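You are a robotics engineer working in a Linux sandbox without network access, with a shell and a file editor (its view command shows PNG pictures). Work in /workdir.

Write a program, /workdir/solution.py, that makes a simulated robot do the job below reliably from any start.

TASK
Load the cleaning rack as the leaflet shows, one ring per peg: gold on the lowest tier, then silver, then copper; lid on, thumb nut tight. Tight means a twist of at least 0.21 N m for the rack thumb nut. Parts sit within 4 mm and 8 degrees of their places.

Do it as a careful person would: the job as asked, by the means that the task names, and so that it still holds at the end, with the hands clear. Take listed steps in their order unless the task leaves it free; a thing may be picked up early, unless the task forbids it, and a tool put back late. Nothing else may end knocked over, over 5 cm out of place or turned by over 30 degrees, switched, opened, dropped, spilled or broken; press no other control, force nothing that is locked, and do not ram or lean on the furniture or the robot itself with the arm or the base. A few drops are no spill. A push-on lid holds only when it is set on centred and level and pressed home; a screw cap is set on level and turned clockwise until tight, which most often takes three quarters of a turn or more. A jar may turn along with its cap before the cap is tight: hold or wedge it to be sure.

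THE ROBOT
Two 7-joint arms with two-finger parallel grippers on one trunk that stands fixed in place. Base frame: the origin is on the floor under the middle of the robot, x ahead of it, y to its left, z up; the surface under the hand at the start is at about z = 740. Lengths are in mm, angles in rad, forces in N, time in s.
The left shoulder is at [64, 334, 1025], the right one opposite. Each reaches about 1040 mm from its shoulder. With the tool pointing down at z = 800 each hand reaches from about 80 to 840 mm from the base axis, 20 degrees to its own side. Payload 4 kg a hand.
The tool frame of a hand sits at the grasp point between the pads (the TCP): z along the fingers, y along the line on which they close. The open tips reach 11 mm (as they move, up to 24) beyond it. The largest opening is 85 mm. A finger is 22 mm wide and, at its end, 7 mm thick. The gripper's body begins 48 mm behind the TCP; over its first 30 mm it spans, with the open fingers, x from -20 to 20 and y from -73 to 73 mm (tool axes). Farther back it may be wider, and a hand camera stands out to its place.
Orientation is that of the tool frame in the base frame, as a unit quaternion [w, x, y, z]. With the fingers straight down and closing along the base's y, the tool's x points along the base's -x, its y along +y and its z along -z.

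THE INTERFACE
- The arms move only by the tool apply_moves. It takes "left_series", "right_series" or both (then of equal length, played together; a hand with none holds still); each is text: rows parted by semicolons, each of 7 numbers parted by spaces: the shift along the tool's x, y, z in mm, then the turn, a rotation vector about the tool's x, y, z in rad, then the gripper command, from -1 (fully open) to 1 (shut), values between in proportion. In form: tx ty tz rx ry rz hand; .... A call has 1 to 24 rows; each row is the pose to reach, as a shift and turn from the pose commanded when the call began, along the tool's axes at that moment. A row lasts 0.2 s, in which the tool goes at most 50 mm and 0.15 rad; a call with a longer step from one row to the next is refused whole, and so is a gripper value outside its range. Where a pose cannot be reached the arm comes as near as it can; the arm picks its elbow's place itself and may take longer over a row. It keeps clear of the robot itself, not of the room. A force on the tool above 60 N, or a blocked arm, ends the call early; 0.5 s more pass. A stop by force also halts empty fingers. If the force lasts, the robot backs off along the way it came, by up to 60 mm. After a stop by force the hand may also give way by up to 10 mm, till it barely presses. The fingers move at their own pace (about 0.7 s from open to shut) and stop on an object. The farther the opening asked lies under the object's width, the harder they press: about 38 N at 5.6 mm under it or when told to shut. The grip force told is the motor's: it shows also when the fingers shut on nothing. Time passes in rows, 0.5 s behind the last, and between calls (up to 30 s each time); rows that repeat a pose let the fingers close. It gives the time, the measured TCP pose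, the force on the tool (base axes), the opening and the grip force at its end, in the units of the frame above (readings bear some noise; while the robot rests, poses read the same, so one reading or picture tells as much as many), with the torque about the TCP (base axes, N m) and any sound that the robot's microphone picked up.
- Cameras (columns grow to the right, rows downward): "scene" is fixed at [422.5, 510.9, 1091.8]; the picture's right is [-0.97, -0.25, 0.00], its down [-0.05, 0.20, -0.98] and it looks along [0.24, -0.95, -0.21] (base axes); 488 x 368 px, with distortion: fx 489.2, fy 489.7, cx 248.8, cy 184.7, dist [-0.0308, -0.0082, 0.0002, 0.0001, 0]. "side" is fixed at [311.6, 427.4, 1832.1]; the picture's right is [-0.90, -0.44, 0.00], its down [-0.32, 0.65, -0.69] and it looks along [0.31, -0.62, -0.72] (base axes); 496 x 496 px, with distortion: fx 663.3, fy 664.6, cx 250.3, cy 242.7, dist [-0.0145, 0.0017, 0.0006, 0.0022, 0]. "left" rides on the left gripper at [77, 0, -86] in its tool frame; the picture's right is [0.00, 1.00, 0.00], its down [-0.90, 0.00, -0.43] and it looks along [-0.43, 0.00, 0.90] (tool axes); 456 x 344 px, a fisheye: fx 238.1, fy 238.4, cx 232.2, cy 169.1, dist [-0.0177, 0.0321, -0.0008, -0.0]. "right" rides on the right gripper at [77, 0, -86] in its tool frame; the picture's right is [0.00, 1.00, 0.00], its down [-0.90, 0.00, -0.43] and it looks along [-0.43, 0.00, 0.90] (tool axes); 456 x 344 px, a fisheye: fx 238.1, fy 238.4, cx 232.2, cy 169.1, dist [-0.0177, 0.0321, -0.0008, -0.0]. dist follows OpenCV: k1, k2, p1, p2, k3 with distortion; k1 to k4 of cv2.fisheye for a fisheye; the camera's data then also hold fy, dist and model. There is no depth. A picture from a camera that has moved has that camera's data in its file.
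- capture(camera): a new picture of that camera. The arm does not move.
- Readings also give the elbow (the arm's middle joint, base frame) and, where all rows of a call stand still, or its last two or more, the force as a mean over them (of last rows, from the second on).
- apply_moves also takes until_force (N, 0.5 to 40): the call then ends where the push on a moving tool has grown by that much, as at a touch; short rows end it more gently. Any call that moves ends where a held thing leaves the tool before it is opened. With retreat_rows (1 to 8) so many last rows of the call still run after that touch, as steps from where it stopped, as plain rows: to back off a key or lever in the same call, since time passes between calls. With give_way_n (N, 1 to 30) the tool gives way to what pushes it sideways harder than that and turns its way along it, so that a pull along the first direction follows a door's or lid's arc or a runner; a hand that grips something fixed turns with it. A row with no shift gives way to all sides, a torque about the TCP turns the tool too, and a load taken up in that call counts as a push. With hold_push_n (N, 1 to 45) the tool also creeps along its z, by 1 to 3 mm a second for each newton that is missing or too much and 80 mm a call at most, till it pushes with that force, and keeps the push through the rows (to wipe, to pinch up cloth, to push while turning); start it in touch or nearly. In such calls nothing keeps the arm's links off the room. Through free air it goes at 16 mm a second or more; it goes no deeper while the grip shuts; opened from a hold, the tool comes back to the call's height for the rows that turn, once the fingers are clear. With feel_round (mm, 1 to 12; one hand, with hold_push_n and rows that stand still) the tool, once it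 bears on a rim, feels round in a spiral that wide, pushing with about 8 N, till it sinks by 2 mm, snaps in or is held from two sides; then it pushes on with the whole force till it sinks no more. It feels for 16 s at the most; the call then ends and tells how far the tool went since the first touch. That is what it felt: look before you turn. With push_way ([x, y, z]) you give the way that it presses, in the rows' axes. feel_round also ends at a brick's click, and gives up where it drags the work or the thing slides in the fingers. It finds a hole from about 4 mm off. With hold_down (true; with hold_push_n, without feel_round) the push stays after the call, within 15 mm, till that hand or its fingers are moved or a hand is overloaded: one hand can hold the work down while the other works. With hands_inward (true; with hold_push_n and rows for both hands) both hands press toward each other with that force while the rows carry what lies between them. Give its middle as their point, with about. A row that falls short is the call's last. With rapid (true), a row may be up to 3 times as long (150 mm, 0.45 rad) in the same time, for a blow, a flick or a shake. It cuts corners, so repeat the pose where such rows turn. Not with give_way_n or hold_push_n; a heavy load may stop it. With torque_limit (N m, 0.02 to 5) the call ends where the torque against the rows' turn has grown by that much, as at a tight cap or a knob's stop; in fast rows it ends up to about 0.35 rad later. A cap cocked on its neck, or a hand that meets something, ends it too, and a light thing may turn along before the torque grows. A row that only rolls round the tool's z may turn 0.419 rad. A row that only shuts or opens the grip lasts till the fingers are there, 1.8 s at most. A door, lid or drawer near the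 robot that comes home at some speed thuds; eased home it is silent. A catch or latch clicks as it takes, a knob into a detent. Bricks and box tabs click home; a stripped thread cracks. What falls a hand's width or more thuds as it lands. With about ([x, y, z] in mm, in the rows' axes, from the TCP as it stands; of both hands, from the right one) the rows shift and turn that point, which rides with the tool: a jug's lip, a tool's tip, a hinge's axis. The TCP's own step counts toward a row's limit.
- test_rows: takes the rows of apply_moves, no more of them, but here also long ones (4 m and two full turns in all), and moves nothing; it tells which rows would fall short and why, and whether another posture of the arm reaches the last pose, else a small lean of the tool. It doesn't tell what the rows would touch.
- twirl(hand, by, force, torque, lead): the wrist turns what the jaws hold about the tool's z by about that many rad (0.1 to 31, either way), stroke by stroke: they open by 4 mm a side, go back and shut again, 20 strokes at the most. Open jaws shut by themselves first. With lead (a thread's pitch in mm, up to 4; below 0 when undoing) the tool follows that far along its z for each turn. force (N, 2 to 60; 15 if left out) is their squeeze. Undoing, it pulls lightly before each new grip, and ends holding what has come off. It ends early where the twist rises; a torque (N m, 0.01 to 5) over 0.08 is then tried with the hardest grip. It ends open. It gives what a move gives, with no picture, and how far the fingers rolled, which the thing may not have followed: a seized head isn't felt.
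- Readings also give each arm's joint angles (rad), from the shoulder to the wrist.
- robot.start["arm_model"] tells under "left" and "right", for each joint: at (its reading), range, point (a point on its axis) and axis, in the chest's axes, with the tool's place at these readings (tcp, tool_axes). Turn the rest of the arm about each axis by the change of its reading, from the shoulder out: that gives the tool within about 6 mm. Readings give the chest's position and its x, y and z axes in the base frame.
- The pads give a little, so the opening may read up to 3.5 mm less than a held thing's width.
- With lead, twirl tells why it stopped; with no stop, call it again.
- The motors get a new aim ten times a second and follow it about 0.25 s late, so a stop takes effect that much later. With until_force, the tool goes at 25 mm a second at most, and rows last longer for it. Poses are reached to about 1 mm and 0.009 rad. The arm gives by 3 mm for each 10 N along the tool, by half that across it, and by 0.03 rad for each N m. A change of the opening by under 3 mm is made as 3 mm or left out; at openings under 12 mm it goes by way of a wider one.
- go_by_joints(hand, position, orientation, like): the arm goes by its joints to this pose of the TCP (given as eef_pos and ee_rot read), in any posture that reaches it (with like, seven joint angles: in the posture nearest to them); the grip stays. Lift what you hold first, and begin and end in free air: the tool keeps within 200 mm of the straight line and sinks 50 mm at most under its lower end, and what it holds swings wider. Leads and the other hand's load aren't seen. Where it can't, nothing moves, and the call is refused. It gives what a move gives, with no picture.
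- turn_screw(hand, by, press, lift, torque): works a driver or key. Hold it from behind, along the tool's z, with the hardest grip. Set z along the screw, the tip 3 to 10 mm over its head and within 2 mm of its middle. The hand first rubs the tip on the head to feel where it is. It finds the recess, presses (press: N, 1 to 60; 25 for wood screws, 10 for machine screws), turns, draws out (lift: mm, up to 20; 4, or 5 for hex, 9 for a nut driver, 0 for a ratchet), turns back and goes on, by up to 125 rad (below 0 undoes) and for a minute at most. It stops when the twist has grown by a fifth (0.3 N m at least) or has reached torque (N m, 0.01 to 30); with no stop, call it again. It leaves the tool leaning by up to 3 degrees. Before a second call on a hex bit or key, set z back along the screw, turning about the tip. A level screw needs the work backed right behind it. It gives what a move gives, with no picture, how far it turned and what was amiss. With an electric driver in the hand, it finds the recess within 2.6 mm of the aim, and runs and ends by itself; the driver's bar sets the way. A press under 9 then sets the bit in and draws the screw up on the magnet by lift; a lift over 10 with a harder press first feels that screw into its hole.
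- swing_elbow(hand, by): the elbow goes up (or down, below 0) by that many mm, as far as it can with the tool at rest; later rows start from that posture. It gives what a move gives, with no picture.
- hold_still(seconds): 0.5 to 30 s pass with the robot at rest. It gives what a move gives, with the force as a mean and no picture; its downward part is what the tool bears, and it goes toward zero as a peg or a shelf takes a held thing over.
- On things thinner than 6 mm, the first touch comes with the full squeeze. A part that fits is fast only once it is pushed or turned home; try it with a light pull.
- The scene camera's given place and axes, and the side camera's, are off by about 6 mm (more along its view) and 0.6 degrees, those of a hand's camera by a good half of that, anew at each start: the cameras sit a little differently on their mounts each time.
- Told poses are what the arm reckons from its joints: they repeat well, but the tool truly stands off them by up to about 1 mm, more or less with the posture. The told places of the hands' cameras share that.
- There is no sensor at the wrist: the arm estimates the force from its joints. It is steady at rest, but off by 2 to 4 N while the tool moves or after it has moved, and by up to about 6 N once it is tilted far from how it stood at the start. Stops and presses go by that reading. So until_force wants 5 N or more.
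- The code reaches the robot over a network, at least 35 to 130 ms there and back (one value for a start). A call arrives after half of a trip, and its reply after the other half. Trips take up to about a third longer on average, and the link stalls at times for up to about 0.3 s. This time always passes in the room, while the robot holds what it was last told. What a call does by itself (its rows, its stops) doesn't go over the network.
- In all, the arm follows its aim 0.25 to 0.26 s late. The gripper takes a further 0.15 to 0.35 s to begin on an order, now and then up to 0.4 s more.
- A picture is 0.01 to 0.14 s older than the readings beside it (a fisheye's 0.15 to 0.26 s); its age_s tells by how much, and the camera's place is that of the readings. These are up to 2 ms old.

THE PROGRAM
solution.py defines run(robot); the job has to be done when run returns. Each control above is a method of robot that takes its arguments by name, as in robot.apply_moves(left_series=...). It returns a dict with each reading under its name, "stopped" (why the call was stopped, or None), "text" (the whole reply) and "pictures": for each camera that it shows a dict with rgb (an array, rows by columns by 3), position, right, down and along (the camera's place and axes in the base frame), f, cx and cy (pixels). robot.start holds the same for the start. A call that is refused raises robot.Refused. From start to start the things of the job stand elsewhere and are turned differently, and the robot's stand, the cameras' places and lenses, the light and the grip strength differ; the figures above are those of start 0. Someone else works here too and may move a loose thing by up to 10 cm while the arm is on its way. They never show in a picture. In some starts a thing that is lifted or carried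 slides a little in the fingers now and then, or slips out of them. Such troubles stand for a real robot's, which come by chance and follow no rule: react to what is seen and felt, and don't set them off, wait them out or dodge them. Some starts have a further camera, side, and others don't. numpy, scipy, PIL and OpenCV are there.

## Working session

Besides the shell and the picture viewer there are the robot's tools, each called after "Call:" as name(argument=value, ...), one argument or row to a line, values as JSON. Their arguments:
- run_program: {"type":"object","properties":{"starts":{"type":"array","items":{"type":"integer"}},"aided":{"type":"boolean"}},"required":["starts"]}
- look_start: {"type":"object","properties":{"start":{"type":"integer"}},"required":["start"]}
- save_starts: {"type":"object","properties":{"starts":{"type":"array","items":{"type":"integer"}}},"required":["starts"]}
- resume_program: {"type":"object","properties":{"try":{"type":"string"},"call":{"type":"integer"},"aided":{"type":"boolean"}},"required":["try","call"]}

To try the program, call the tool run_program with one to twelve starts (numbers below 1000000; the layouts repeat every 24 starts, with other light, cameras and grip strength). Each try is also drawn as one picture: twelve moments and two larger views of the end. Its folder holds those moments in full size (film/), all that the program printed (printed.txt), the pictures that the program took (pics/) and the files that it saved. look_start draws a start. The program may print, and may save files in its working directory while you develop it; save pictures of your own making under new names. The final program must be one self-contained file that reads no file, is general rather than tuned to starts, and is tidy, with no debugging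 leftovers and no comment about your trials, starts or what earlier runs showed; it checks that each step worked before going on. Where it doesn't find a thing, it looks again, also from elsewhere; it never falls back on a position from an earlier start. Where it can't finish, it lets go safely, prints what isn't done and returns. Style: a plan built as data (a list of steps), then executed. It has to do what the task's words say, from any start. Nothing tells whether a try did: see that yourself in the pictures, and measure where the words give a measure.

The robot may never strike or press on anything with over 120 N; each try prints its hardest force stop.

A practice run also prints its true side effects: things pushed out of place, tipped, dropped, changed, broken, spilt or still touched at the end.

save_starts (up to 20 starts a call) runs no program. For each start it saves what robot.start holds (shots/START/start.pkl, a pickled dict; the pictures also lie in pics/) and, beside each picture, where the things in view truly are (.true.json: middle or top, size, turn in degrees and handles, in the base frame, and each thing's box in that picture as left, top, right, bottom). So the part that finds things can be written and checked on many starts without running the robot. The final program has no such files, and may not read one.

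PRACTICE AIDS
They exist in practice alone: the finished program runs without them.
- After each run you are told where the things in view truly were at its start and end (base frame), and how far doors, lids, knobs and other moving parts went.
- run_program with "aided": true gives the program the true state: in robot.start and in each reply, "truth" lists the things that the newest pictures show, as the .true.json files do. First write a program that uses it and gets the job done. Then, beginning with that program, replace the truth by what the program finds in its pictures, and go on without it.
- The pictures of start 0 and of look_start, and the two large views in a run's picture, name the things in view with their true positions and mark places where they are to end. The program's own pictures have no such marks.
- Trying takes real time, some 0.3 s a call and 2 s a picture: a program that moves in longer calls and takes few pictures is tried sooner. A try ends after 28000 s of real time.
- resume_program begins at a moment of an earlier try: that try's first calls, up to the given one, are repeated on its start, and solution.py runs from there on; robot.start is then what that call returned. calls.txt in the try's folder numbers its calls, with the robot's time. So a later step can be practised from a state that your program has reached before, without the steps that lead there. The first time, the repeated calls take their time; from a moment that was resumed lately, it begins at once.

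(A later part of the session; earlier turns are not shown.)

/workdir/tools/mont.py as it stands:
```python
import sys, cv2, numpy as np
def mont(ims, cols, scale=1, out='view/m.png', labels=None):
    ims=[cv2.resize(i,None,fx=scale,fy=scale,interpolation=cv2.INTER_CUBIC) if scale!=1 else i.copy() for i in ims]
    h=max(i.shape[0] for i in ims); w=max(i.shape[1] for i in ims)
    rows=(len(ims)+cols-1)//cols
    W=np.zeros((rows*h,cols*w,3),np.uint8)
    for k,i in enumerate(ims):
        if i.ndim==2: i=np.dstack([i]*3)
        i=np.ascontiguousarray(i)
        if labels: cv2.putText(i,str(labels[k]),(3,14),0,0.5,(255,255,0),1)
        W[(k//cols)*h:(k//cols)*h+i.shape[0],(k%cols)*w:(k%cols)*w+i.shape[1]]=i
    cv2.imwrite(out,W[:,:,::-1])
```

```bash
cd /workdir && cat src/c_spot.py src/d_hand.py
```

```text
@dataclass(eq=False)
class Part:
    kind: str
    place: np.ndarray  # middle of the underside
    score: float
    slant: np.ndarray  # line of sight
    turn: float = 0.0  # bearing of a peg, or of an inner hole of the lid
    metal: str = None

    def at_height(self, z):
        return self.place + self.slant * (z - self.place[2])


def discs(view, image, centre, reach, radii, count):
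    """Level circles of that size near the centre, as (middle, score)."""
    found = []
    for guess, edge in find_circles(view, image, centre, reach, radii, count if reach > 2 * max(radii) else 1):
        if edge > 0.25:
            middle, grown, share = fit_circle(view, image, guess, radii)
            found.append((middle, edge * share * np.exp(-(grown / view.slack) ** 2)))
    return [(middle, score) for middle, score in found if score > 0.1]


def is_blue(colour):
    return colour is not None and colour[2] > 1.3 * colour[0]


def spot_stands(view, centre, reach):
    rise = (BASE_HEIGHT - 0.5) * UP
    return [Part('stand', middle - rise, score, view.slant(middle))
            for middle, score in discs(view, view.rgb, centre + rise, reach, [BASE_RADIUS - 0.8], 6)
            if not is_blue(tint(view, middle, 12, 42))]


def spot_tiers(view, centre, reach):
    rise = PLATE / 2 * UP
    return [Part('tier', middle - rise, score, view.slant(middle), match_holes(view, view.blue, middle + rise, TIER_HOLES, 120))
            for middle, score in discs(view, view.blue, centre + rise, reach, [TIER_RADIUS], 4)
            if is_blue(tint(view, middle, 12, 42))]


def spot_nuts(view, centre, reach):
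    rise = (NUT_HEIGHT - 1) * UP
    found = []
    for middle, score in discs(view, view.rgb, centre + rise, reach, [NUT_RADIUS], 12):
        face, around = tint(view, middle, 6, 12), tint(view, middle, 19, 23)
        if face is not None and around is not None and face.max() < 1.5 * face.min() and face.sum() < 0.65 * around.sum():
            found.append(Part('nut', middle - rise, score, view.slant(middle)))
    return found


def spot_rings(view, centre, reach):
    rise = (RING_HEIGHT - 0.5) * UP
    found = []
    for middle, score in discs(view, view.rgb, centre + rise, reach, [RING_BORE, RING_RADIUS], 14):
        band = tint(view, middle, 9.5, 10.5)
        if band is not None and not is_blue(band):
            red, green, blue = band
            metal = 'silver' if red - blue < 0.38 * red else 'gold' if green - blue > 0.5 * (red - blue) else 'copper'
            found.append(Part('ring', middle - rise, score, view.slant(middle), metal=metal))
    return found


def spot_lids(view, centre, reach):
    """Finds the lid by its pattern of holes, as its white rim may not stand out from the bench."""
    step = 0.7 * view.grain(centre)
    grid = level_grid(centre + PLATE * UP, reach + TIER_RADIUS, step)
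    plan, seen = view.sample(view.grey, grid)
    dots = cv2.morphologyEx(plan, cv2.MORPH_BLACKHAT, np.ones((2 * int(3.5 / step) + 1,) * 2, np.uint8))
    seen = cv2.erode(seen.astype(np.float32), np.ones((5, 5)))
    dots = cv2.GaussianBlur(np.clip(dots - 4, 0, None) / (dots + 20), (0, 0), 0.7 / step) * seen
    edge = int(LID_HOLES[-1][0] / step) + 1
    span = len(grid) - 2 * edge

    def gather(field, angle, inward=0.0):
        corners = (np.round((radius - inward) * spoke(angle + hole)[:2] / step).astype(int) + edge for radius, hole in LID_HOLES)
        return sum(field[row:row + span, column:column + span] for column, row in corners)

    angles = np.arange(0, 60, 2.5)
    scores = np.stack([(gather(dots, a) - gather(dots, a, 6.0)) / np.maximum(gather(seen, a), 12) for a in angles])
    best, row, column = np.unravel_index(scores.argmax(), scores.shape)
    middle, angle = grid[row + edge, column + edge], angles[best]
    for _ in range(3):
        terms, misses = [0.05 * np.eye(3)], [np.zeros(3)]
        for radius, hole in LID_HOLES:
            offsets = grid[row:row + 2 * edge, column:column + 2 * edge] - middle - radius * spoke(angle + hole)
            weight = dots[row:row + 2 * edge, column:column + 2 * edge] ** 2 * (np.linalg.norm(offsets, axis=2) < 3.5)
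            trust = np.sqrt(weight.max())
            terms.append(trust * np.c_[np.eye(2), np.radians(radius) * spoke(angle + hole + 90)[:2]])
            misses.append(trust * np.tensordot(weight, offsets, 2)[:2] / (weight.sum() + 1e-9))
        shift = np.linalg.lstsq(np.vstack(terms), np.concatenate(misses), None)[0]
        middle, angle = middle + at(shift, 0), angle + shift[2]
    return [Part('lid', middle - PLATE * UP, float(scores.max()), view.slant(middle), angle)] if scores.max() > 0.1 else []


class Setback(Exception):
    """Something did not go as meant."""


def pose_of(reply, side):
    return (np.array(reply[f'{side}_eef_pos'], float),
            Rotation.from_quat(np.roll(reply[f'{side}_ee_rot'], -1)).as_matrix())


def line(start, end, step):
    """Poses from start to end that are close enough together to be rows."""
    shift, twist = end[0] - start[0], turn_between(start[1], end[1])
    count = max(1, int(np.ceil(max(np.linalg.norm(shift) / step, np.linalg.norm(twist) / 0.12))))
    return [(start[0] + shift * k / count, start[1] @ turn(twist * k / count)) for k in range(1, count + 1)]


def series(rows):
    return '; '.join(' '.join(f'{value:.4f}' for value in row) for row in rows)


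def radial(point):
    return bearing(point - SHOULDER)


def within_reach(place, axes):
    return 255 < np.linalg.norm(place - WRIST * axes[:, 2] - SHOULDER) < 728


def lowest_corner(width):
    """The lowest point of a leaning hand's fingertips, in tool axes."""
    return np.array([-11.0, 0.0, tip_reach(width)])


def clearance(place, axes, opening, things):
    """Least gap between the hand at this pose and upright cylinders, each (middle, radius, top)."""
    half, tip = opening / 2, tip_reach(opening)
    boxes = np.array([[(-11, half, tip - 20), (11, half + 10, tip)], [(-11, half, -48), (11, half + 16, tip - 20)],
                      [(-19, half, -48), (19, half + 27, tip - 42)], [(-20, 0, -90), (20, 66, -48)],
                      [(-42, 0, -WRIST), (42, 44, -78)], [(0, 0, -120), (100, 25, -72)]])
    points = np.vstack([at(middle, z) + share * radius * spoke(np.arange(0, 360, 15.0))
                        for middle, radius, top in things for share in (0.5, 1) for z in np.arange(top, TABLE, -8)])
    local = (points - place) @ axes
    local[:, 1] = np.abs(local[:, 1])
    gaps = np.maximum(boxes[:, 0] - local[:, None], local[:, None] - boxes[:, 1])
    return np.linalg.norm(gaps.clip(0), axis=2).min()


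class Hand:
    """The right hand, moved in the base frame."""

    def __init__(self, robot):
        self.robot, self.mount, self.grip = robot, np.zeros(6), 0.0
        self.note(robot.start)

    def note(self, reply):
        self.place, self.axes = pose_of(reply, 'right')
        self.opening, self.joints = reply['right_gripper_width'], reply['right_joint angles']
        self.twist, self.stopped = reply['right_moment'][2], reply['stopped']

    def send(self, rows, **options):
        self.note(self.robot.apply_moves(right_series=series([*row, self.grip] for row in rows), **options))

    def miss(self, place, axes):
        return np.linalg.norm(place - self.place) + 100 * np.linalg.norm(turn_between(self.axes, axes))

    def follow(self, *poses, step=40.0, **options):
        """Goes in straight lines through the poses, until something stops it."""
        path = [(self.place, self.axes)]
        for pose in poses:
            path += line(path[-1], pose, step)
        for first in range(1, len(path), 24):
            batch = path[first:first + 24]
            self.send([[*self.axes.T @ (place - self.place), *turn_between(self.axes, axes)] for place, axes in batch], **options)
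            if self.stopped or self.miss(*batch[-1]) > 12:
                return

    def go(self, *poses, **options):
        """Follows the poses and comes to rest at the last, which has to be reached."""
        self.follow(*poses, poses[-1], **options)
        if not self.stopped and 3 < self.miss(*poses[-1]) < 12:
            self.follow(poses[-1], poses[-1], **options)
        if self.stopped or self.miss(*poses[-1]) > 5:
            raise Setback(self.stopped or 'the arm fell short')

    def rise(self):
        if self.place[2] < CRUISE - 3:
            self.go((at(self.place, CRUISE), self.axes))

    def travel(self, place, axes):
        """Up, across above everything, and gently down."""
        up = [(at(self.place, CRUISE), self.axes)] * 2 if self.place[2] < CRUISE - 3 else []
        self.go(*up, (at(place, max(place[2], CRUISE)), axes))
        if place[2] < CRUISE - 1:
            self.go((place, axes), step=15, until_force=12)

    def lower(self, shift, depth, step, force):
        """Steps aside by the shift, then sinks until it touches; tells whether it went the whole depth."""
        start, axes = self.place + at(shift, 0), self.axes
        self.follow((start, axes), (start, axes), (start - depth * UP, axes), step=step, until_force=force)
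        return self.place[2] < start[2] - depth + 2

    def open(self, opening):
        self.grip = 1 - 2 * opening / 85
        self.send(np.zeros((2, 6)))

    def roll(self, angle, step, lift=0.0, **options):
        count = int(abs(angle) / step) + 1
        self.send([np.array([0, 0, -lift, 0, 0, angle]) * k / count for k in range(1, count + 1)], **options)

    def unwind(self, always=False):
        """Takes up the plain posture again if the wrist has wound toward its limits."""
        if always or max(abs(self.joints[k]) for k in (2, 4, 6)) > 1.9:
            self.rise()
            quaternion = np.roll(Rotation.from_matrix(attitude(0, LEAN)).as_quat(), 1)
            self.note(self.robot.go_by_joints(hand='right', position=HOME.tolist(), orientation=quaternion.tolist(),
                                              like=[0.0, 0.3, 0.0, 1.9, 0.0, 0.2, 0.0]))

    def look(self):
        return View(self.robot.capture(camera='right')['pictures']['right'], self.opening, self.mount)

    def look_from(self, point, heading, lean, height=None):
        """A picture from straight above the point, with the hand at cruising height unless a camera height is given."""
        axes = attitude(heading, lean)
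        place = at(point, height or 0.0) - axes @ CAMERA
        self.travel(place if height else at(place, CRUISE), axes)
        return self.look()
```

```bash
cd /workdir && cat src/e_bench.py src/g_plan.py src/z_dev.py tools/build.py tools/off.py
```

```text
@dataclass(frozen=True)
class Kind:
    spot: object
    count: int
    radius: float
    height: float
    floors: tuple  # heights at which its underside may lie, the usual one first
    grip: float  # height of the fingertips above its underside
    width: float  # thickness at the grip


KINDS = {
    'tier': Kind(spot_tiers, 3, TIER_RADIUS, TIER_HEIGHT, (TABLE,), 14.0, 2 * HUB_RADIUS),
    'lid': Kind(spot_lids, 1, TIER_RADIUS, LID_HEIGHT, (TABLE,), 6.0, 2 * HUB_RADIUS),
    'nut': Kind(spot_nuts, 1, NUT_RADIUS, NUT_HEIGHT, (TABLE, TABLE + PAD_HEIGHT), 5.0, 2 * NUT_RADIUS),
    'ring': Kind(spot_rings, 9, RING_RADIUS, RING_HEIGHT, (TABLE + POST_HEIGHT, TABLE + PAD_HEIGHT, TABLE), 1.0, 2 * RING_RADIUS),
}


def seat(layers):
    """Height at which the next part rests on a rack with so many layers."""
    return TABLE + BASE_HEIGHT + TIER_HEIGHT * min(layers, 3) + LID_HEIGHT * (layers == 4)


def spot_rack(view, centre, reach, layers):
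    """Sightings of the uppermost layer of a rack with so many layers."""
    spot = (spot_stands, spot_tiers, spot_tiers, spot_tiers, spot_lids)[layers]
    return spot(view, at(centre, seat(layers - 1) if layers else TABLE), reach)


def clearest(sightings, least=0.0):
    return max((part for part in sightings if part.score > least), key=lambda part: part.score, default=None)


def merge(sightings):
    """One part for each cluster of sightings on the bench, the surest first."""
    clusters = []
    for part in sorted(sightings, key=lambda part: -part.score):
        if (part.place[:2] > BENCH[0]).all() and (part.place[:2] < BENCH[1]).all():
            home = next((cluster for cluster in clusters if apart(cluster[0].place, part.place) < 16), None)
            clusters.append([part]) if home is None else home.append(part)
    parts = [replace(cluster[0], score=np.linalg.norm([part.score for part in cluster[:3]])) for cluster in clusters]
    return sorted((part for part in parts if part.score > 0.3), key=lambda part: -part.score)


def triangulate(a, b):
    """Height at which two sightings of one part agree best, and by how much they miss each other there."""
    gap, spread = a.at_height(b.place[2]) - b.place, b.slant - a.slant
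    z = b.place[2] + gap @ spread / (spread @ spread)
    return z, apart(a.at_height(z), b.at_height(z))


@dataclass(frozen=True)
class Step:
    goal: str
    act: object
    done: object = None
    details: tuple = ()


PLAN = [
    Step('hands ready', Job.make_ready),
    Step('parts found', Job.survey),
    Step('camera calibrated', Job.calibrate),
    Step('parts located', Job.survey),
    *(step for layers, metal in enumerate(('gold', 'silver', 'copper'), 1) for step in (
        Step(f'tier {layers} on the rod', Job.stack, Job.has_layers, (layers,)),
        *(Step(f'{metal} ring {count} on its peg', Job.load_peg, Job.has_rings, (metal, count)) for count in (1, 2, 3)))),
    Step('lid on', Job.stack, Job.has_layers, (4,)),
    Step('thumb nut on the rod', Job.start_nut, Job.has_nut),
    Step('thumb nut tight', Job.tighten, Job.is_tight),
]
ATTEMPTS = 6


def carry_out(job, step):
    for attempt in range(ATTEMPTS):
        try:
            if attempt:
                job.recover()
                if step.done and step.done(job, *step.details):
                    return True
            step.act(job, *step.details)
            if step.done is None or step.done(job, *step.details):
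                return True
            raise Setback('the check failed')
        except (Setback, job.robot.Refused) as trouble:
            print(f'{step.goal}: not yet ({trouble})')
    return False


def run(robot):
    job = Job(robot)
    undone = list(PLAN)
    while undone and carry_out(job, undone[0]):
        undone.pop(0)
    try:
        job.withdraw()
    except (Setback, robot.Refused) as trouble:
        print(f'The hand could not withdraw: {trouble}')
    if undone:
        print('Not done: ' + ', '.join(step.goal for step in undone))
    else:
        print(f'The rack is loaded and the nut took {job.tightness:.2f} N m.')


import sys, pickle, functools, traceback, time
np.set_printoptions(precision=1, suppress=True, linewidth=220)
DEV = dict(truth=[], clock=0.0, calls=0, depth=0, job=None, looks=0)
KEYS = ('stand', 'tier', 'lid', 'nut', 'ring')


def _fmt(x):
    if isinstance(x, Part):
        t = _near(x)
        e = '' if t is None else ' e%s' % (x.place - at(t['centre'], t['foot_top_z'][0]))
        return '%s%s %.2f t%.0f%s' % (x.metal or x.kind, x.place, x.score, x.turn, e)
    if isinstance(x, (float, np.floating)): return '%.2f' % x
    if isinstance(x, (list, tuple)): return '(' + ', '.join(map(_fmt, x)) + ')'
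    if isinstance(x, View): return 'v'
    if callable(x): return 'f'
    return str(x)


def _near(p):
    T = [t for t in DEV['truth'] if p.kind in t['name'] and any(k in t['name'] for k in ('rack', 'peg tier', 'plain'))]
    t = min(T, key=lambda t: np.linalg.norm(at(t['centre'], t['foot_top_z'][0]) - p.place), default=None)
    return t if t and apart(t['centre'], p.place) < 25 else None


def log(*a):
    with open('out.txt', 'a') as f:
        print('%5.0f #%d' % (DEV['clock'], DEV['calls']), ' ' * DEV['depth'] + ' '.join(map(_fmt, a)), file=f)


class Proxy:
    def __init__(s, robot):
        s._r = robot; s.start = robot.start; s.Refused = robot.Refused; s.known = {}

    def __getattr__(s, name):
        def call(**kw):
            try:
                r = getattr(s._r, name)(**kw)
            except s._r.Refused as e:
                log('REFUSED', name, str(e)[:300]); raise
            DEV['calls'] += 1; DEV['clock'] = r.get('clock', DEV['clock'])
            if name == 'capture':
                DEV['truth'] = r.get('truth') or []
                h = DEV['job'].hand; pic = dict(r['pictures']['right']); pic['rgb'] = cv2.imencode('.png', pic['rgb'])[1]
                with open('looks.pkl', 'ab') as f:
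                    pickle.dump(dict(tag=DEV.get('tag'), pic=pic, p=h.place, R=h.axes, w=h.opening, truth=DEV['truth'], mount=h.mount, call=DEV['calls']), f)
                DEV['looks'] += 1
            else:
                extra = [l[:200] for l in r['text'].split('\n') if l and not l.startswith(('left', 'right_', 'chest', 'clock', 'right joints', 'truth'))]
                p, R = pose_of(r, 'right')
                with open('moves.txt', 'a') as f:
                    print('%6.1f #%d' % (r['clock'], DEV['calls']), DEV.get('tag'), 'n', kw.get('right_series', '').count(';') + 1, p, 'h %.0f l %.0f' % (wrap(bearing(R[:, 0]) - radial(p)), np.degrees(np.arccos(min(1, -R[2, 2])))),
                          'q', np.degrees(r['right_joint angles']).round().astype(int), 'f', np.array(r['right_contact_force']), 'mz', r['right_moment'][2], 'w', r['right_gripper_width'], r['right_gripper_force'],
                          {k: v for k, v in kw.items() if 'series' not in k and k not in ('push_way', 'like', 'position', 'orientation')} or '', r['stopped'] or '', extra or '', file=f)
                if (r['stopped'] and 'until_force' not in kw) or [l for l in extra if not l.startswith('stopped')]:
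                    log('NOTE', r['stopped'] or '', str(extra)[:300])
            return r
        return call


def _trace(cls, name, after=None, show=True):
    fn = getattr(cls, name)

    @functools.wraps(fn)
    def wrapped(self, *a, **k):
        old = DEV.get('tag'); DEV['tag'] = name if cls is Job and name not in ('sight',) else old
        DEV['depth'] += 1
        try:
            r = fn(self, *a, **k)
        finally:
            DEV['depth'] -= 1; DEV['tag'] = old
        if show: log(name, *(after(self, r, *a) if after else (*a, '->', r)))
        return r
    setattr(cls, name, wrapped)


def _rod(j):
    t = [t for t in DEV['truth'] if 'rack stand' in t['name']]
    return (j.rod - t[0]['centre'])[:2] if t else ''


def _rackstate(j):
    return [(t['name'].split()[-2 if 'ring' in t['name'] else -1], t['foot_top_z'][0], t['yaw'], t['tilt']) for t in DEV['truth'] if apart(t['centre'], j.rack.place) < 40][-4:]


_trace(Job, 'survey', lambda j, r: ('rack', j.rack, [(p.metal or p.kind, int(p.place[0]), int(p.place[1]), round(float(p.score), 1)) for p in j.loose]))
_trace(Job, 'calibrate', lambda j, r: (j.hand.mount[:3], 1000 * j.hand.mount[3:]))
_trace(Job, 'sight', lambda j, r, *a: (r,))
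_trace(Job, 'inspect', lambda j, r, *a: ('L', j.layers, j.rack, 'rod', (j.rod - j.rack.place)[:2], 'e', _rod(j), 'free', len(j.free_pegs), 'nut', j.nut_on))
_trace(Job, 'pinpoint', lambda j, r, p, h: (p, 'swing', wrap(h - radial(p.place))))
_trace(Job, 'carry', lambda j, r, *a: (r[1], 'hold', j.load.place, 'tilt', (_near(r[1]) or {}).get('tilt')))
_trace(Job, 'pinch', lambda j, r, *a: (j.hand.opening,))
_trace(Hand, 'lower', lambda h, r, s, d, *a: (np.array(s)[:2], d, r, 'z', h.place[2]))
for _n in ('put_down', 'recover', 'spin_tier', 'make_room', 'thread'): _trace(Job, _n, lambda j, r, *a: ())
for _n in ('stack', 'load_peg', 'start_nut', 'make_ready', 'withdraw'): _trace(Job, _n, show=False)
_trace(Job, 'tighten', lambda j, r: ('turns', j.turns, 'tightness', j.tightness))
_tri = triangulate


def triangulate(a, b):
    r = _tri(a, b); log('tri', r); return r


PLAN = [replace(s, act=getattr(Job, s.act.__name__)) for s in PLAN]
_carry_out, _run, _print, _init = carry_out, run, print, Job.__init__


def _newinit(self, robot):
    _init(self, robot); DEV['job'] = self
    if RESUME: RESUME(self)


Job.__init__ = _newinit


def carry_out(job, step):
    log('==', step.goal)
    with open('states.pkl', 'ab') as f:
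        pickle.dump((step.goal, DEV['calls'], {k: ([vars(p) for p in v] if k == 'loose' else vars(v) if isinstance(v, Part) else v) for k, v in vars(job).items() if k not in ('robot', 'hand')}, job.hand.mount, job.hand.grip), f)
    return _carry_out(job, step)


def print(*a, **k):
    _print(*a, **k)
    if 'file' not in k: log('PRINT', *a)


def run(robot):
    t = time.process_time()
    try:
        _run(Proxy(robot))
    except Exception:
        log('CRASH', traceback.format_exc()); raise
    log('END looks', DEV['looks'], 'cpu', time.process_time() - t)


RESUME = None
"""build.py [final] | build.py resume RUN 'goal' """
import sys,glob,pickle
src=''.join(open(f).read() for f in sorted(glob.glob('/workdir/src/[a-y]_*.py')))
mode=sys.argv[1] if len(sys.argv)>1 else 'dev'
if mode!='final': src+=open('/workdir/src/z_dev.py').read()
if mode=='resume':
    f=open(glob.glob(f'/workdir/runs/{sys.argv[2]}*/states.pkl')[0],'rb')
    while True:
        st=pickle.load(f)
        if st[0]==sys.argv[3]: break
    print('call',st[1])
    src+=f'''
def RESUME(job):
    goal, calls, state, job.hand.mount, job.hand.grip = pickle.loads({pickle.dumps(st)!r})
    for k, v in state.items():
        setattr(job, k, [Part(**p) for p in v] if k == 'loose' else Part(**v) if isinstance(v, dict) else v)
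    DEV['calls'] = calls
    del PLAN[:[s.goal for s in PLAN].index(goal)]
'''
open('/workdir/solution.py','w').write(src); compile(src,'solution.py','exec'); print(mode,len(src.splitlines()),'lines')
import pickle,sys,glob
sys.path.insert(0,'tools')
from mont import mont
for f in sorted(glob.glob('src/[a-y]_*.py')): exec(open(f).read())
np.set_printoptions(precision=2,suppress=True,linewidth=200)
def load(r):
    d=glob.glob(f'runs/{r}')+glob.glob(f'runs/{r}*')
    try: return pickle.load(open(d[0]+'/log.pkl','rb'))
    except FileNotFoundError: pass
    L=[]; f=open(d[0]+'/looks.pkl','rb')
    while True:
        try: l=pickle.load(f)
        except EOFError: return L
        l['pic']['rgb']=cv2.imdecode(l['pic']['rgb'],1); L.append(l)
def vw(l): return View(l['pic'],l['w'],l.get('mount',np.zeros(6)))
def plan(v,c,half=55,step=0.4):
    im,_=v.sample(v.rgb,level_grid(c,half,step)); return np.clip(im,0,255).astype(np.uint8)
def tr(l,name): return [t for t in l['truth'] if name in t['name']]
```

```bash
cd /workdir && cat src/f_job.py
```

```text
class Job:
    def __init__(self, robot):
        self.robot, self.hand = robot, Hand(robot)
        self.loose, self.posts, self.surveys = [], [], 0
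        self.rack, self.rod, self.layers, self.free_pegs, self.nut_on = None, None, 0, [], False
        self.load = None  # the part in the hand, with its place in tool axes and its turn from the heading
        self.turns, self.tightness = 0.0, 0.0

    # Looking

    def remaining(self, name):
        tiers = min(self.layers, 3)
        used = {'tier': tiers, 'lid': self.layers - tiers, 'nut': self.nut_on, 'ring': 3 * tiers - len(self.free_pegs)}
        return KINDS[name].count - used[name] - (self.load is not None and self.load.kind == name)

    def survey(self):
        """Finds the rack and the loose parts, from other viewpoints each time."""
        shift, swing = 35 * spoke(137.0 * self.surveys), 20 * np.sin(2.0 * self.surveys)
        self.surveys += 1
        racks, seen = [], {name: [] for name in KINDS if self.remaining(name) > 0}
        for x, y in ((540, -560), (700, -560), (700, -380), (700, -200), (540, -200), (540, -380)):
            eye = np.array([x, y, 0]) + shift
            view = self.hand.look_from(eye, radial(eye) + swing, 25)
            ahead = eye + 70 * spoke(radial(eye) + swing)
            racks += spot_rack(view, ahead, 210, self.layers)
            for name in seen:
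                seen[name] += KINDS[name].spot(view, at(ahead, KINDS[name].floors[0]), 210)
        lids = merge(seen.get('lid', []))[:1]
        racks = [rack for rack in merge(racks) if all(apart(rack.place, lid.place) > 40 for lid in lids)]
        if not racks:
            raise Setback('the rack is not in sight')
        self.rack = racks[0]
        heights = np.linspace(TABLE, seat(self.layers), 5)
        self.loose = [part for name in seen for part in merge(
            part for part in seen[name]
            if min(apart(part.at_height(z), self.rack.place) for z in heights) > BASE_RADIUS)[:self.remaining(name)]]
        if self.layers == 0:
            self.posts = [part.place for part in self.loose if part.kind == 'ring']

    def calibrate(self):
        """Finds how the camera sits on the hand from several views of one tier."""
        tier = max((part for part in self.loose if part.kind == 'tier'), default=None,
                   key=lambda part: min(apart(part.place, self.rack.place), 250) - abs(apart(part.place, SHOULDER) - 620) / 4)
        if tier is None:
            raise Setback('no tier is in sight')
        sightings = []
        for swing, lean, height in ((0, 25, 310), (0, LEAN, 185), (55, 30, 190), (0, 15, 200), (-55, 30, 190)):
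            view = self.hand.look_from(tier.place, radial(tier.place) + swing, lean, TABLE + height)
            rim = self.sight(view, tier, 20).place + PLATE / 2 * UP
            sightings.append((view, view.pixel(rim), view.grain(rim)))

        def misses(x):
            return np.concatenate([(view.remount(x[:6]).pixel(at(x[6:], rim[2])) - pixel) * grain / 0.25
                                   for view, pixel, grain in sightings] + [x[:6] / [3, 3, 5, 0.006, 0.006, 0.006]])

        fit = least_squares(misses, np.r_[np.zeros(6), rim[:2]], x_scale=[1, 1, 1, 0.01, 0.01, 0.01, 1, 1])
        if np.abs(fit.fun[:-6]).max() > 3:
            raise Setback('the views of the tier disagree')
        self.hand.mount = fit.x[:6]

    def sight(self, view, part, reach):
        kind = KINDS[part.kind]
        found = clearest([seen for z in kind.floors for seen in kind.spot(view, at(part.place, z), reach)], 0.25)
        if found is None:
            raise Setback(f'the {part.kind} is not where it was')
        return found

    def inspect(self, heading=None):
        """Looks straight down on the rack and notes where it stands and what it holds."""
        self.hand.unwind()
        for _ in range(3):
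            near = self.rack.place
            view = self.hand.look_from(near, radial(near) if heading is None else heading, 12)
            tops = ((layers, clearest(spot_rack(view, near, 20, layers), least))
                    for layers, least in ((4, 0.35), (3, 0.5), (2, 0.5), (1, 0.5), (0, 0.25)))
            layers, top = next(((layers, top) for layers, top in tops if top), (None, None))
            if top is None:
                raise Setback('the rack is not where it was')
            self.rack, self.layers = top, layers
            if apart(near, top.place) < 5:
                break
        tips = [middle for middle, score in discs(view, view.rgb, at(top.place, ROD_TOP - 1), 2, [ROD_RADIUS], 1)
                if score > 0.3 and apart(middle, top.place) < 1.3]
        nut = clearest([nut for z in (0, THREAD_LENGTH) for nut in spot_nuts(view, at(top.place, seat(4) + z), 4)], 0.35)
        self.nut_on = layers == 4 and nut is not None
        self.rod = nut.place if self.nut_on else tips[0] if tips else top.place
        self.free_pegs = []
        if top.kind == 'tier':
            plate = tint(view, top.place + PLATE * UP, 12, 42)
            for peg in top.turn + np.array([0, 120, 240]):
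                band = tint(view, top.place + PEG_ORBIT * spoke(peg) + (PLATE + RING_HEIGHT) * UP, 9.3, 10.7)
                if band is None or band[2] / band[0] > 0.78 * plate[2] / plate[0]:
                    self.free_pegs.append(peg)

    # Planning

    def things(self, but=None, rack=None):
        """What stands on the bench, as upright cylinders (middle, radius, top)."""
        rack = self.rack.place if rack is None else rack
        others = [(part.place, KINDS[part.kind].radius, part.place[2] + KINDS[part.kind].height) for part in self.loose]
        others += [(post, HUB_RADIUS, TABLE + POST_HEIGHT) for post in self.posts]
        return [(rack, BASE_RADIUS, seat(self.layers)), (rack, ROD_RADIUS, ROD_TOP)] + [
            thing for thing in others if but is None or 12 < apart(thing[0], but.place) < 120]

    def best_heading(self, part, cost=lambda heading: 0.0, rack=None):
        """Heading from which the hand gets at the part most freely, or None."""
        kind, things, rated = KINDS[part.kind], self.things(part, rack), []
        for swing in range(-75, 76, 5):
            heading = radial(part.place) + swing
            axes = attitude(heading, LEAN)
            place = part.place + kind.grip * UP - axes @ lowest_corner(kind.width)
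            if within_reach(place, axes) and within_reach(at(place, CRUISE), axes):
                gap = clearance(place, axes, kind.width + 14, things)
                if gap > 3:
                    rated.append((min(gap, 18) - (swing / 30) ** 2 - cost(heading), heading))
        return max(rated)[1] if rated else None

    def free_spots(self, near, radius, things):
        """Places on the mat with that much room round them, the nearest first."""
        spots = level_grid(at(near, TABLE), 240, 5).reshape(-1, 3)
        free = (spots[:, :2] > [570, -560]).all(1) & (spots[:, :2] < [820, -160]).all(1)
        for middle, size, _ in things + [(post, 38, 0) for post in self.posts]:
            free &= np.linalg.norm((spots - middle)[:, :2], axis=1) > radius + size
        return sorted(spots[free], key=lambda spot: apart(spot, near))

    def heading_for(self, turn_in_hand, name):
        """Heading over the rack that lines a tier's pegs, or the lid's holes, up with the pegs below."""
        ahead = radial(self.rack.place)
        aim = self.rack.turn if self.layers else ahead
        return ahead + {'tier': wrap(aim - turn_in_hand - ahead, 120), 'lid': wrap(aim - turn_in_hand - ahead, 60)}.get(name, 0)

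    def nearest_peg(self):
        """Heading that faces the rod across the handiest free peg, counted from straight ahead."""
        return min((wrap(peg + 180 - radial(self.rack.place)) for peg in self.free_pegs), key=abs)

    # Handling

    def pinch(self, point, heading, width):
        """Takes hold with the fingertips at the point."""
        hand, axes = self.hand, attitude(heading, LEAN)
        place = point - axes @ lowest_corner(width)
        hand.open(width + 14)
        if hand.miss(at(place, hand.place[2]), axes) > 15:
            hand.travel(place + 20 * UP, axes)
        if not hand.lower(place - hand.place, hand.place[2] - place[2], 5, 10):
            raise Setback('the fingers met something')
        hand.open(0)
        if abs(hand.opening - width) > 3:
            raise Setback('the grip missed')

    def let_go(self, spread=14):
        self.hand.open(min(self.hand.opening + spread, 85))
        self.load = None
        self.hand.rise()

    def pinpoint(self, part, heading):
        """Looks at a loose part from two places and leaves the open hand just above it."""
        hand, kind, axes = self.hand, KINDS[part.kind], attitude(heading, LEAN)
        hand.grip = 1 - 2 * (kind.width + 14) / 85
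        ahead = radial(part.place)
        first = self.sight(hand.look_from(part.place - 70 * spoke(ahead), ahead, 25), part, 20)
        hand.travel(at(first.place, kind.floors[0] + kind.grip + 32) - axes @ lowest_corner(kind.width), axes)
        second = self.sight(hand.look(), first, 10)
        z, miss = triangulate(first, second)
        if miss > 2.5 or z < TABLE - 8:
            raise Setback(f'the views of the {part.kind} disagree')
        z = next((floor for floor in kind.floors if -2.5 < z - floor < 4.5), max(z, TABLE))
        part.place, part.turn, part.metal = second.at_height(z), second.turn, second.metal

    def fetch(self, name, metal=None):
        """Picks up a loose part, unless the hand holds one already."""
        if self.load is not None:
            return
        hand, kind, ahead = self.hand, KINDS[name], radial(self.rack.place)
        for part in sorted((part for part in self.loose if part.kind == name), key=lambda part: (
                part.metal != metal, apart(part.place, self.rack.place) if name == 'tier' else -part.score)):
            heading = self.best_heading(part, lambda h: ((self.heading_for(part.turn - h, name) - ahead) / 30) ** 2)
            if heading is not None:
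                self.pinpoint(part, heading)
                if part.metal == metal:
                    self.pinch(part.place + kind.grip * UP, heading, kind.width)
                    self.loose.remove(part)
                    self.load = replace(part, place=hand.axes.T @ (part.place - hand.place), turn=part.turn - heading)
                    return hand.rise()
        raise Setback(f'no {metal or "loose"} {name} can be taken')

    def carry(self, point, heading):
        """Brings the middle of the load's underside to the point, looks, and notes how the load really sits."""
        hand, axes = self.hand, attitude(heading, LEAN)
        hand.travel(point - axes @ self.load.place, axes)
        view = hand.look()
        seen = clearest(KINDS[self.load.kind].spot(view, hand.place + hand.axes @ self.load.place, 8), 0.2)
        if seen is None:
            self.put_down()
            raise Setback('the part sits badly in the fingers')
        self.load.place, self.load.turn = hand.axes.T @ (seen.place - hand.place), seen.turn - heading
        return view, seen

    def put_down(self):
        """Sets the load down on a free spot."""
        hand, radius = self.hand, max(KINDS[self.load.kind].radius, 30)
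        spots = self.free_spots(self.rack.place - 150 * spoke(radial(self.rack.place)), radius + 12, self.things())
        for spot in spots[::5]:
            heading = self.best_heading(replace(self.load, place=spot))
            if heading is not None:
                axes = attitude(heading, LEAN)
                hand.travel(spot + 35 * UP - axes @ self.load.place, axes)
                hand.lower(np.zeros(3), 38, 4, 7)
                return self.let_go()
        raise Setback('there is no room to put the part down')

    def thread(self, rest):
        """Lowers the load over the rod until it rests at that height, and lets go."""
        hand, name = self.hand, self.load.kind
        self.inspect(self.heading_for(self.load.turn, name))
        for _ in range(3):
            heading = self.heading_for(self.load.turn, name)
            seen = self.carry(at(self.rod, ROD_TOP + 6), heading)[1]
            if abs(wrap(self.heading_for(self.load.turn, name) - heading, 60)) < 2.5:
                break

        def underside():
            return (hand.place + hand.axes @ self.load.place)[2]

        hand.lower(self.rod - seen.place, 14, 1, 7)
        if underside() > max(ROD_TOP - 6, rest + 2):
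            hand.send(np.zeros((2, 6)), hold_push_n=8, feel_round=4, push_way=(hand.axes.T @ -UP).tolist())
        if underside() > rest + 2:
            hand.lower(np.zeros(3), underside() - rest + 4, 5, 8)
        if abs(underside() - rest) > 3:
            raise Setback(f'the {name} does not go down the rod')
        self.let_go(16)

    def recover(self):
        """Frees the hand and takes stock again."""
        hand = self.hand
        if self.load is None or hand.opening < KINDS[self.load.kind].width - 4:
            self.let_go(10)
        hand.rise()
        hand.unwind()
        self.survey()

    # Steps

    def make_ready(self):
        start = pose_of(self.robot.start, 'left')
        rows = [[*start[1].T @ (place - start[0]), 0, 0, 0, -1] for place, _ in line(start, (LEFT_HOME, start[1]), 40)]
        self.robot.apply_moves(left_series=series(rows))
        self.hand.unwind(always=True)

    def stack(self, layers):
        self.fetch('lid' if layers == 4 else 'tier')
        self.thread(seat(layers - 1))

    def has_layers(self, layers):
        self.inspect()
        return self.layers == layers

    def spin_tier(self):
        """Turns the top tier by a third, which brings the peg behind the rod to the front."""
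        hand, way = self.hand, np.sign(self.nearest_peg())
        hub, headings = self.rack.place + 16 * UP, radial(self.rack.place) + way * np.linspace(60, -60, 21)
        self.pinch(hub, headings[0], 2 * HUB_RADIUS)
        grip = hand.axes.T @ (at(hub, hand.place[2]) - hand.place)
        path = [(at(hub, hand.place[2] + 1.5) - attitude(h, LEAN) @ grip, attitude(h, LEAN)) for h in headings]
        hand.go(*path, (path[-1][0] - 1.5 * UP, path[-1][1]))
        self.let_go()
        self.inspect()

    def load_peg(self, metal, _):
        if abs(self.nearest_peg()) > 75:
            if self.load is not None:
                self.put_down()
            self.spin_tier()
        self.fetch('ring', metal)
        self.inspect(radial(self.rack.place) + self.nearest_peg())
        if abs(self.nearest_peg()) > 80:
            raise Setback('no free peg is within reach')
        heading = radial(self.rack.place) + self.nearest_peg()
        above = PLATE + 26
        view, ring = self.carry(self.rack.place - PEG_ORBIT * spoke(heading) + above * UP, heading)
        tier = clearest(spot_tiers(view, self.rack.place, 6), 0.25)
        if tier is None:
            raise Setback('the rack is not where it was')
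        peg = tier.place + PEG_ORBIT * spoke(heading + 180 + wrap(tier.turn - heading - 180, 120))
        self.hand.lower(peg - ring.place, 24.5, 3, 7)
        if (self.hand.place + self.hand.axes @ self.load.place)[2] > tier.place[2] + PEG_HEIGHT - 8:
            raise Setback('the ring does not go down the peg')
        self.let_go(9)

    def has_rings(self, _, count):
        self.inspect()
        return 3 - len(self.free_pegs) >= count

    def make_room(self):
        """Shifts the rack if an upright hand could not reach it, or if it shields the nut."""
        nuts = [part for part in self.loose if part.kind == 'nut']

        def suits(place, reach):
            return apart(place, SHOULDER) < reach and all(self.best_heading(nut, rack=place) is not None for nut in nuts)

        if suits(self.rod, 686):
            return
        hand, heading = self.hand, radial(self.rod)
        spots = self.free_spots(self.rod, BASE_RADIUS + 2, self.things()[2:])
        spot = next((spot for spot in spots if suits(spot, 682)), None)
        if spot is None:
            raise Setback('there is no room for the rack')
        self.pinch(at(self.rod, seat(4) + 2.5), heading, 2 * ROD_RADIUS)
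        lifted = hand.place + 5 * UP
        hand.go((lifted, hand.axes), (lifted + at(spot - self.rod, 0), hand.axes), step=5, until_force=15)
        hand.lower(np.zeros(3), 6, 1, 7)
        self.let_go()
        self.rack.place = at(spot, self.rack.place[2])
        self.inspect()

    def start_nut(self):
        if self.load is None:
            self.make_room()
        self.fetch('nut')
        self.thread(seat(4) + THREAD_LENGTH)
        self.turns = 0.0

    def has_nut(self):
        self.inspect()
        return self.nut_on

    def tighten(self):
        """Screws the nut down in strokes, pressing on it so that the rack does not turn along."""
        hand, height, seated = self.hand, seat(4) + 28, THREAD_LENGTH / PITCH
        hand.open(45)
        hand.travel(at(self.rod, height), attitude(radial(self.rod), 0))
        limit = max(self.turns, seated) + 1.5
        while self.tightness < TIGHT + 0.04 and self.turns < limit:
            hand.roll(hand.joints[6] - 2.3, 0.4, height - hand.place[2])
            hand.open(0)
            if abs(hand.opening - 2 * NUT_RADIUS) > 3:
                raise Setback('the grip missed the nut')
            hand.send(np.zeros((4, 6)), hold_push_n=8)
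            twists = []
            while hand.joints[6] > -2.2 and hand.place[2] > height - 8 and self.tightness < TIGHT + 0.09:
                free_run = min(2 * np.pi * (seated - 0.4 - self.turns), hand.joints[6] + 2.3)
                angle = 0.035 if twists and np.mean(twists[-2:]) > 0.13 else max(free_run, 0.17)
                hand.roll(angle, 0.2, hold_push_n=8)
                if hand.stopped:
                    raise Setback(hand.stopped)
                self.turns += angle / (2 * np.pi)
                twists.append(hand.twist)
                self.tightness = max(self.tightness, sum(twists[-5:]) / 5)
            hand.open(45)
        hand.rise()

    def is_tight(self):
        return self.has_nut() and self.tightness >= TIGHT + 0.04

    def withdraw(self):
        if self.load is not None:
            self.put_down()
        self.let_go()
        self.hand.travel(HOME, attitude(0, 25))
```

View /workdir/start0/pics/000_side.png

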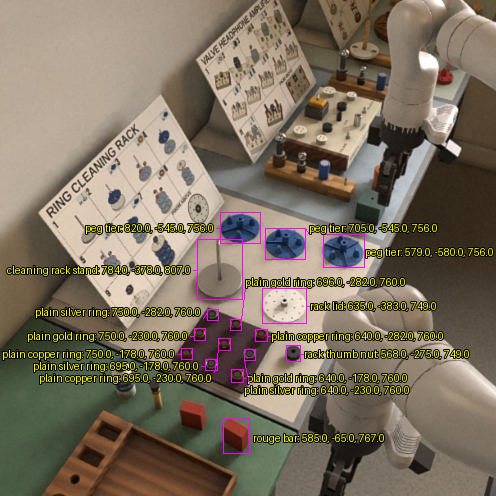

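```bash
cd /workdir && ls runs runs/020_start0 && sed -E 's/ +/ /g; s/\[ /[/g' runs/020_start0/out.txt | cut -c1-170 | head -90; nproc; cat tools/t7.py; cat tools/summ.py
```

```text
runs:
003_start4
004_start0
005_start0
006_start4
007_start4
008_start13
008_start15
008_start5
008_start7
009_start3
010_start10
011_start10
012_start10
013_start10
014_start10
015_start0
015_start1
015_start10
015_start2
015_start30
015_start31
016_start2
017_start2
018_start2
019_start10
020_start0
020_start3

runs/020_start0:
calls.txt
film
film.png
looks.pkl
moves.txt
out.txt
pics
printed.txt
solution.py
states.pkl
 0 #0 == hands ready
 10 #2 == parts found
 24 #14 survey rack stand[786.7 -375.1 740. ] 1.13 t0 e[2.7 2.9 0. ] ((tier, 705, -544, 1.60), (tier, 821, -544, 1.60), (tier, 578, -579, 1.30), (lid, 635, -381, 1.10), (
 24 #14 == camera calibrated
 28 #17 sight tier[580.4 -579.7 740. ] 0.94 t62 e[1.4 0.3 0. ]
 36 #20 sight tier[579.2 -579.5 740. ] 0.72 t62 e[0.2 0.5 0. ]
 45 #23 sight tier[577.8 -581. 740. ] 0.87 t62 e[-1.2 -1. 0. ]
 54 #26 sight tier[581. -580. 740.] 0.91 t62 e[2. 0. 0.]
 64 #29 sight tier[581.1 -580.4 740. ] 0.87 t62 e[2.1 -0.4 0. ]
 64 #29 calibrate [1.4 -1.2 4.2] [-2.4 2.1 2.9]
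 64 #29 == parts located
 81 #41 survey rack stand[782.8 -379.4 740. ] 0.91 t0 e[-1.2 -1.4 0. ] ((tier, 705, -547, 1.50), (tier, 579, -581, 1.20), (tier, 820, -547, 0.90), (lid, 635, -385, 1.00),
 81 #41 == tier 1 on the rod
 84 #43 sight tier[820.3 -547.4 740. ] 0.94 t110 e[0.3 -2.4 0. ]
 92 #46 sight tier[820.8 -546.8 740. ] 0.73 t110 e[0.8 -1.8 0. ]
 92 #46 tri (738.76, 0.80)
 92 #46 pinpoint tier[820.8 -546.8 740. ] 0.89 t110 e[0.8 -1.8 0. ] swing 4.98
 95 #48 lower [0.5 0.4] 32.28 True z 779.60
 97 #49 pinch 16.40
 100 #52 inspect L 0 stand[784.3 -378.3 740. ] 0.72 t0 e[0.3 -0.3 0. ] rod [0. 0.] e [0.3 -0.3] free 0 nut False
 104 #55 carry tier[783.9 -380.1 880. ] 0.86 t117 e[-0.1 -2.1 1. ] hold [-20.5 2.1 34.6] tilt 1
 108 #56 lower [0.4 1.8] 14 True z 905.20
 114 #58 lower [0. 0.] 117.50 False z 791.70
 119 #61 thread
 121 #63 inspect L 1 tier[784.5 -379.7 752. ] 0.92 t116 e[0.5 -1.7 0. ] rod [-0.7 -0.5] e [-0.1 -2.2] free 3 nut False
 121 #63 == gold ring 1 on its peg
 123 #65 sight gold[696.2 -283.5 756. ] 0.72 t0 e[0.2 -1.5 0. ]
 131 #68 sight gold[696.3 -283.8 756. ] 0.75 t0 e[0.3 -1.8 0. ]
 131 #68 tri (755.75, 0.30)
 131 #68 pinpoint gold[696.3 -283.8 756. ] 0.96 t0 e[0.3 -1.8 0. ] swing -45.03
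 134 #70 lower [-0.6 0.9] 32.16 True z 782.60
 136 #71 pinch 22.00
 142 #74 inspect L 1 tier[784.5 -381.8 752. ] 0.94 t116 e[0.5 -3.8 0. ] rod [-0.4 -0.3] e [0.1 -4.1] free 3 nut False
 150 #77 carry gold[765.4 -409.6 780.6] 0.70 t0 e[0.4 -0.6 -0.4] hold [-13.6 0.6 23.6] tilt 1
 153 #78 lower [1.6 5.2] 24.50 True z 782.80
 159 #82 inspect L 1 tier[783.9 -378.8 752. ] 0.93 t116 e[-0.1 -0.8 0. ] rod [-0.3 -1. ] e [-0.4 -1.8] free 2 nut False
 159 #82 == gold ring 2 on its peg
 162 #84 sight gold[639.8 -179. 756. ] 0.84 t0 e[-0.2 -1. 0. ]
 170 #87 sight gold[640.2 -178.8 756. ] 0.95 t0 e[0.2 -0.8 0. ]
 170 #87 tri (754.17, 0.13)
 170 #87 pinpoint gold[640.2 -178.8 756. ] 0.88 t0 e[0.2 -0.8 0. ] swing 30.02
 173 #89 lower [1. 0.6] 31.66 True z 782.70
 175 #90 pinch 22.00
 180 #93 inspect L 1 tier[783.8 -379.3 752. ] 0.94 t116 e[-0.2 -1.3 0. ] rod [0. -1.] e [-0.2 -2.3] free 2 nut False
 189 #96 carry gold[769.8 -354.6 780.4] 0.67 t0 e[-0.2 -1.6 0.4] hold [-10.1 1.1 26.6] tilt 1
 192 #97 lower [0.5 3.4] 24.50 True z 782.50
 198 #101 inspect L 1 tier[783.7 -379.4 752. ] 0.80 t116 e[-0.3 -1.4 0. ] rod [0. 0.] e [-0.3 -1.4] free 1 nut False
 198 #101 == gold ring 3 on its peg
 209 #105 lower [0.5 -0.3] 19.88 True z 794.60
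 211 #106 pinch 16.00
 222 #111 inspect L 1 tier[783.7 -383.5 752. ] 0.71 t115 e[-0.3 -2.5 0. ] rod [-0.8 0.2] e [-2. -2.3] free 1 nut False
 222 #111 spin_tier
 224 #113 sight gold[748.9 -229.7 756. ] 0.82 t0 e[-1.1 0.3 0. ]
 232 #116 sight gold[750.4 -230. 756. ] 0.95 t0 e[0.4 -0. 0. ]
 232 #116 tri (749.71, 0.63)
 232 #116 pinpoint gold[750.5 -229.9 748. ] 0.85 t0 e[0.5 0.1 -8. ] swing 39.85
 235 #118 lower [1.3 -1. ] 39.76 True z 774.20
 237 #119 pinch 22.00
 241 #122 inspect L 1 tier[784. -381.1 752. ] 0.75 t115 e[-0. -0.1 0. ] rod [0.3 -0.2] e [-0.7 -0.3] free 1 nut False
 249 #125 carry gold[766.7 -405.8 779.9] 0.64 t0 e[0.7 -0.8 -8.1] hold [-11.1 0.5 25.5] tilt 0
 252 #126 lower [0.6 -1.3] 24.50 True z 782.90
 258 #130 inspect L 1 tier[784.4 -381.8 752. ] 0.67 t115 e[0.4 -0.8 0. ] rod [0.1 0.4] e [-0.5 -0.4] free 0 nut False
 258 #130 == tier 2 on the rod
 260 #132 sight tier[705.2 -545.7 740. ] 0.92 t85 e[0.2 -0.7 0. ]
 268 #135 sight tier[705.6 -546.6 740. ] 0.72 t85 e[0.6 -1.6 0. ]
 268 #135 tri (736.70, 0.70)
 268 #135 pinpoint tier[705.6 -546.6 740. ] 1.53 t85 e[0.6 -1.6 0. ] swing -10.05
 272 #137 lower [0.2 0.5] 31.98 True z 779.30
 274 #138 pinch 16.40
 278 #141 inspect L 1 tier[784.7 -380.4 752. ] 0.68 t115 e[0.7 0.6 0. ] rod [0. -0.2] e [-0.2 0.5] free 0 nut False
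 281 #144 carry tier[783.7 -382.8 879.8] 0.84 t115 e[-0.3 -0.8 0.8] hold [-20.2 1.4 34.3] tilt 1
 286 #145 lower [1.1 2.3] 14 True z 905.00
 290 #146 lower [0. 0.] 86.73 False z 822.40
 295 #149 thread
 297 #151 inspect L 2 tier[784.7 -380.5 783. ] 0.96 t115 e[-0.3 -0.5 0. ] rod [-0.2 -0.9] e [-0.5 -0.4] free 3 nut False
 297 #151 == silver ring 1 on its peg
 299 #153 sight silver[694.1 -178.4 756. ] 0.81 t0 e[-0.9 -0.4 0. ]
 307 #156 sight silver[695.7 -178.7 756. ] 0.96 t0 e[0.7 -0.7 0. ]
 307 #156 tri (748.97, 0.65)
 307 #156 pinpoint silver[695.9 -178.5 748. ] 1.11 t0 e[0.9 -0.5 -8. ] swing 29.88
 311 #158 lower [2.1 -0.3] 39.76 True z 774.20
 312 #159 pinch 22.00
 316 #162 inspect L 2 tier[784.6 -381.2 783. ] 0.94 t115 e[-0.4 -1.2 0. ] rod [-0.8 -0.6] e [-1.2 -0.8] free 3 nut False
 339 #168 lower [0. 0.] 38 False z 766.60
 344 #171 put_down
 344 #171 PRINT silver ring 1 on its peg: not yet (the part sits badly in the fingers)
 360 #184 survey rack tier[785. -380.6 783. ] 1.02 t115 e[0. -0.6 0. ] ((tier, 579, -581, 1.40), (lid, 635, -385, 1.00), (nut, 567, -275, 1.00), (silver, 639, -231, 1.00)
 360 #184 recover
 362 #186 inspect L 2 tier[785.3 -381. 783. ] 0.95 t115 e[0.3 -1. 0. ] rod [-0.5 -0.9] e [-0.2 -0.8] free 3 nut False
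 364 #188 sight silver[641.3 -230. 756. ] 0.81 t0 e[1.3 0. 0. ]
2
exec(open('tools/off.py').read())
spec={'ring':(7.5,[RING_BORE,RING_RADIUS]),'tier':(1.5,[TIER_RADIUS]),'nut':(17,[NUT_RADIUS]),'lid':(2,[TIER_RADIUS])}
ims=[];lab=[]
for r in sys.argv[1:]:
    L=load(r); out={}
    for i,l in enumerate(L):
        if l['tag'] in('pinpoint','carry') and (l['tag']=='carry' or l['p'][2]<900):
            v=vw(l)
            t=min((t for t in l['truth'] if 'stand' not in t['name']),key=lambda t:np.linalg.norm(np.array(t['centre'])-l['p']+[0,0,22]))
            k=[k for k in spec if k in t['name']][0]; rise,radii=spec[k]; c=at(t['centre'],t['foot_top_z'][0]+rise)
            im=v.blue if k=='tier' else v.rgb
            g,e=find_circles(v,im,c,5,radii)[0]; m,gr,sh=fit_circle(v,im,g,radii)
            out.setdefault((k,l['tag']),[]).append('%.1f'%(gr/np.mean(radii)*(v.place[2]-c[2])))
            if k=='ring': ims.append(plan(v,m,20,0.25)); lab.append(out[k,l['tag']][-1])
    for k,v in out.items(): print(r,k,' '.join(v))
mont(ims,10,1,'view/m.png',lab)
import pickle, json, glob, numpy as np
for i in range(24):
    s=pickle.load(open(f'shots/{i}/start.pkl','rb'))
    th={}
    for f in glob.glob(f'shots/{i}/pics/*.true.json'):
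        for t in json.load(open(f))['things']:
            th[(t['name'],tuple(t['centre']))]=t
    g=lambda n:[ (int(t['centre'][0]),int(t['centre'][1])) for t in th.values() if n in t['name']]
    odd=[(t['name'],t['centre'],t['tilt']) for t in th.values() if 'ring' in t['name'] and (t['centre'][2]!=760 or t['tilt'])]
    print(i,'side' in s['pictures'],'R',[int(x) for x in s['right_eef_pos']],'L',[int(x) for x in s['left_eef_pos']],'st',g('stand'),'ti',g('tier'),'lid',g('lid'),'nut',g('nut'),'g',g('gold')[:1],len(g('ring')),odd, [t['foot_top_z'][0] for t in th.values() if 'stand' in t['name']])
```

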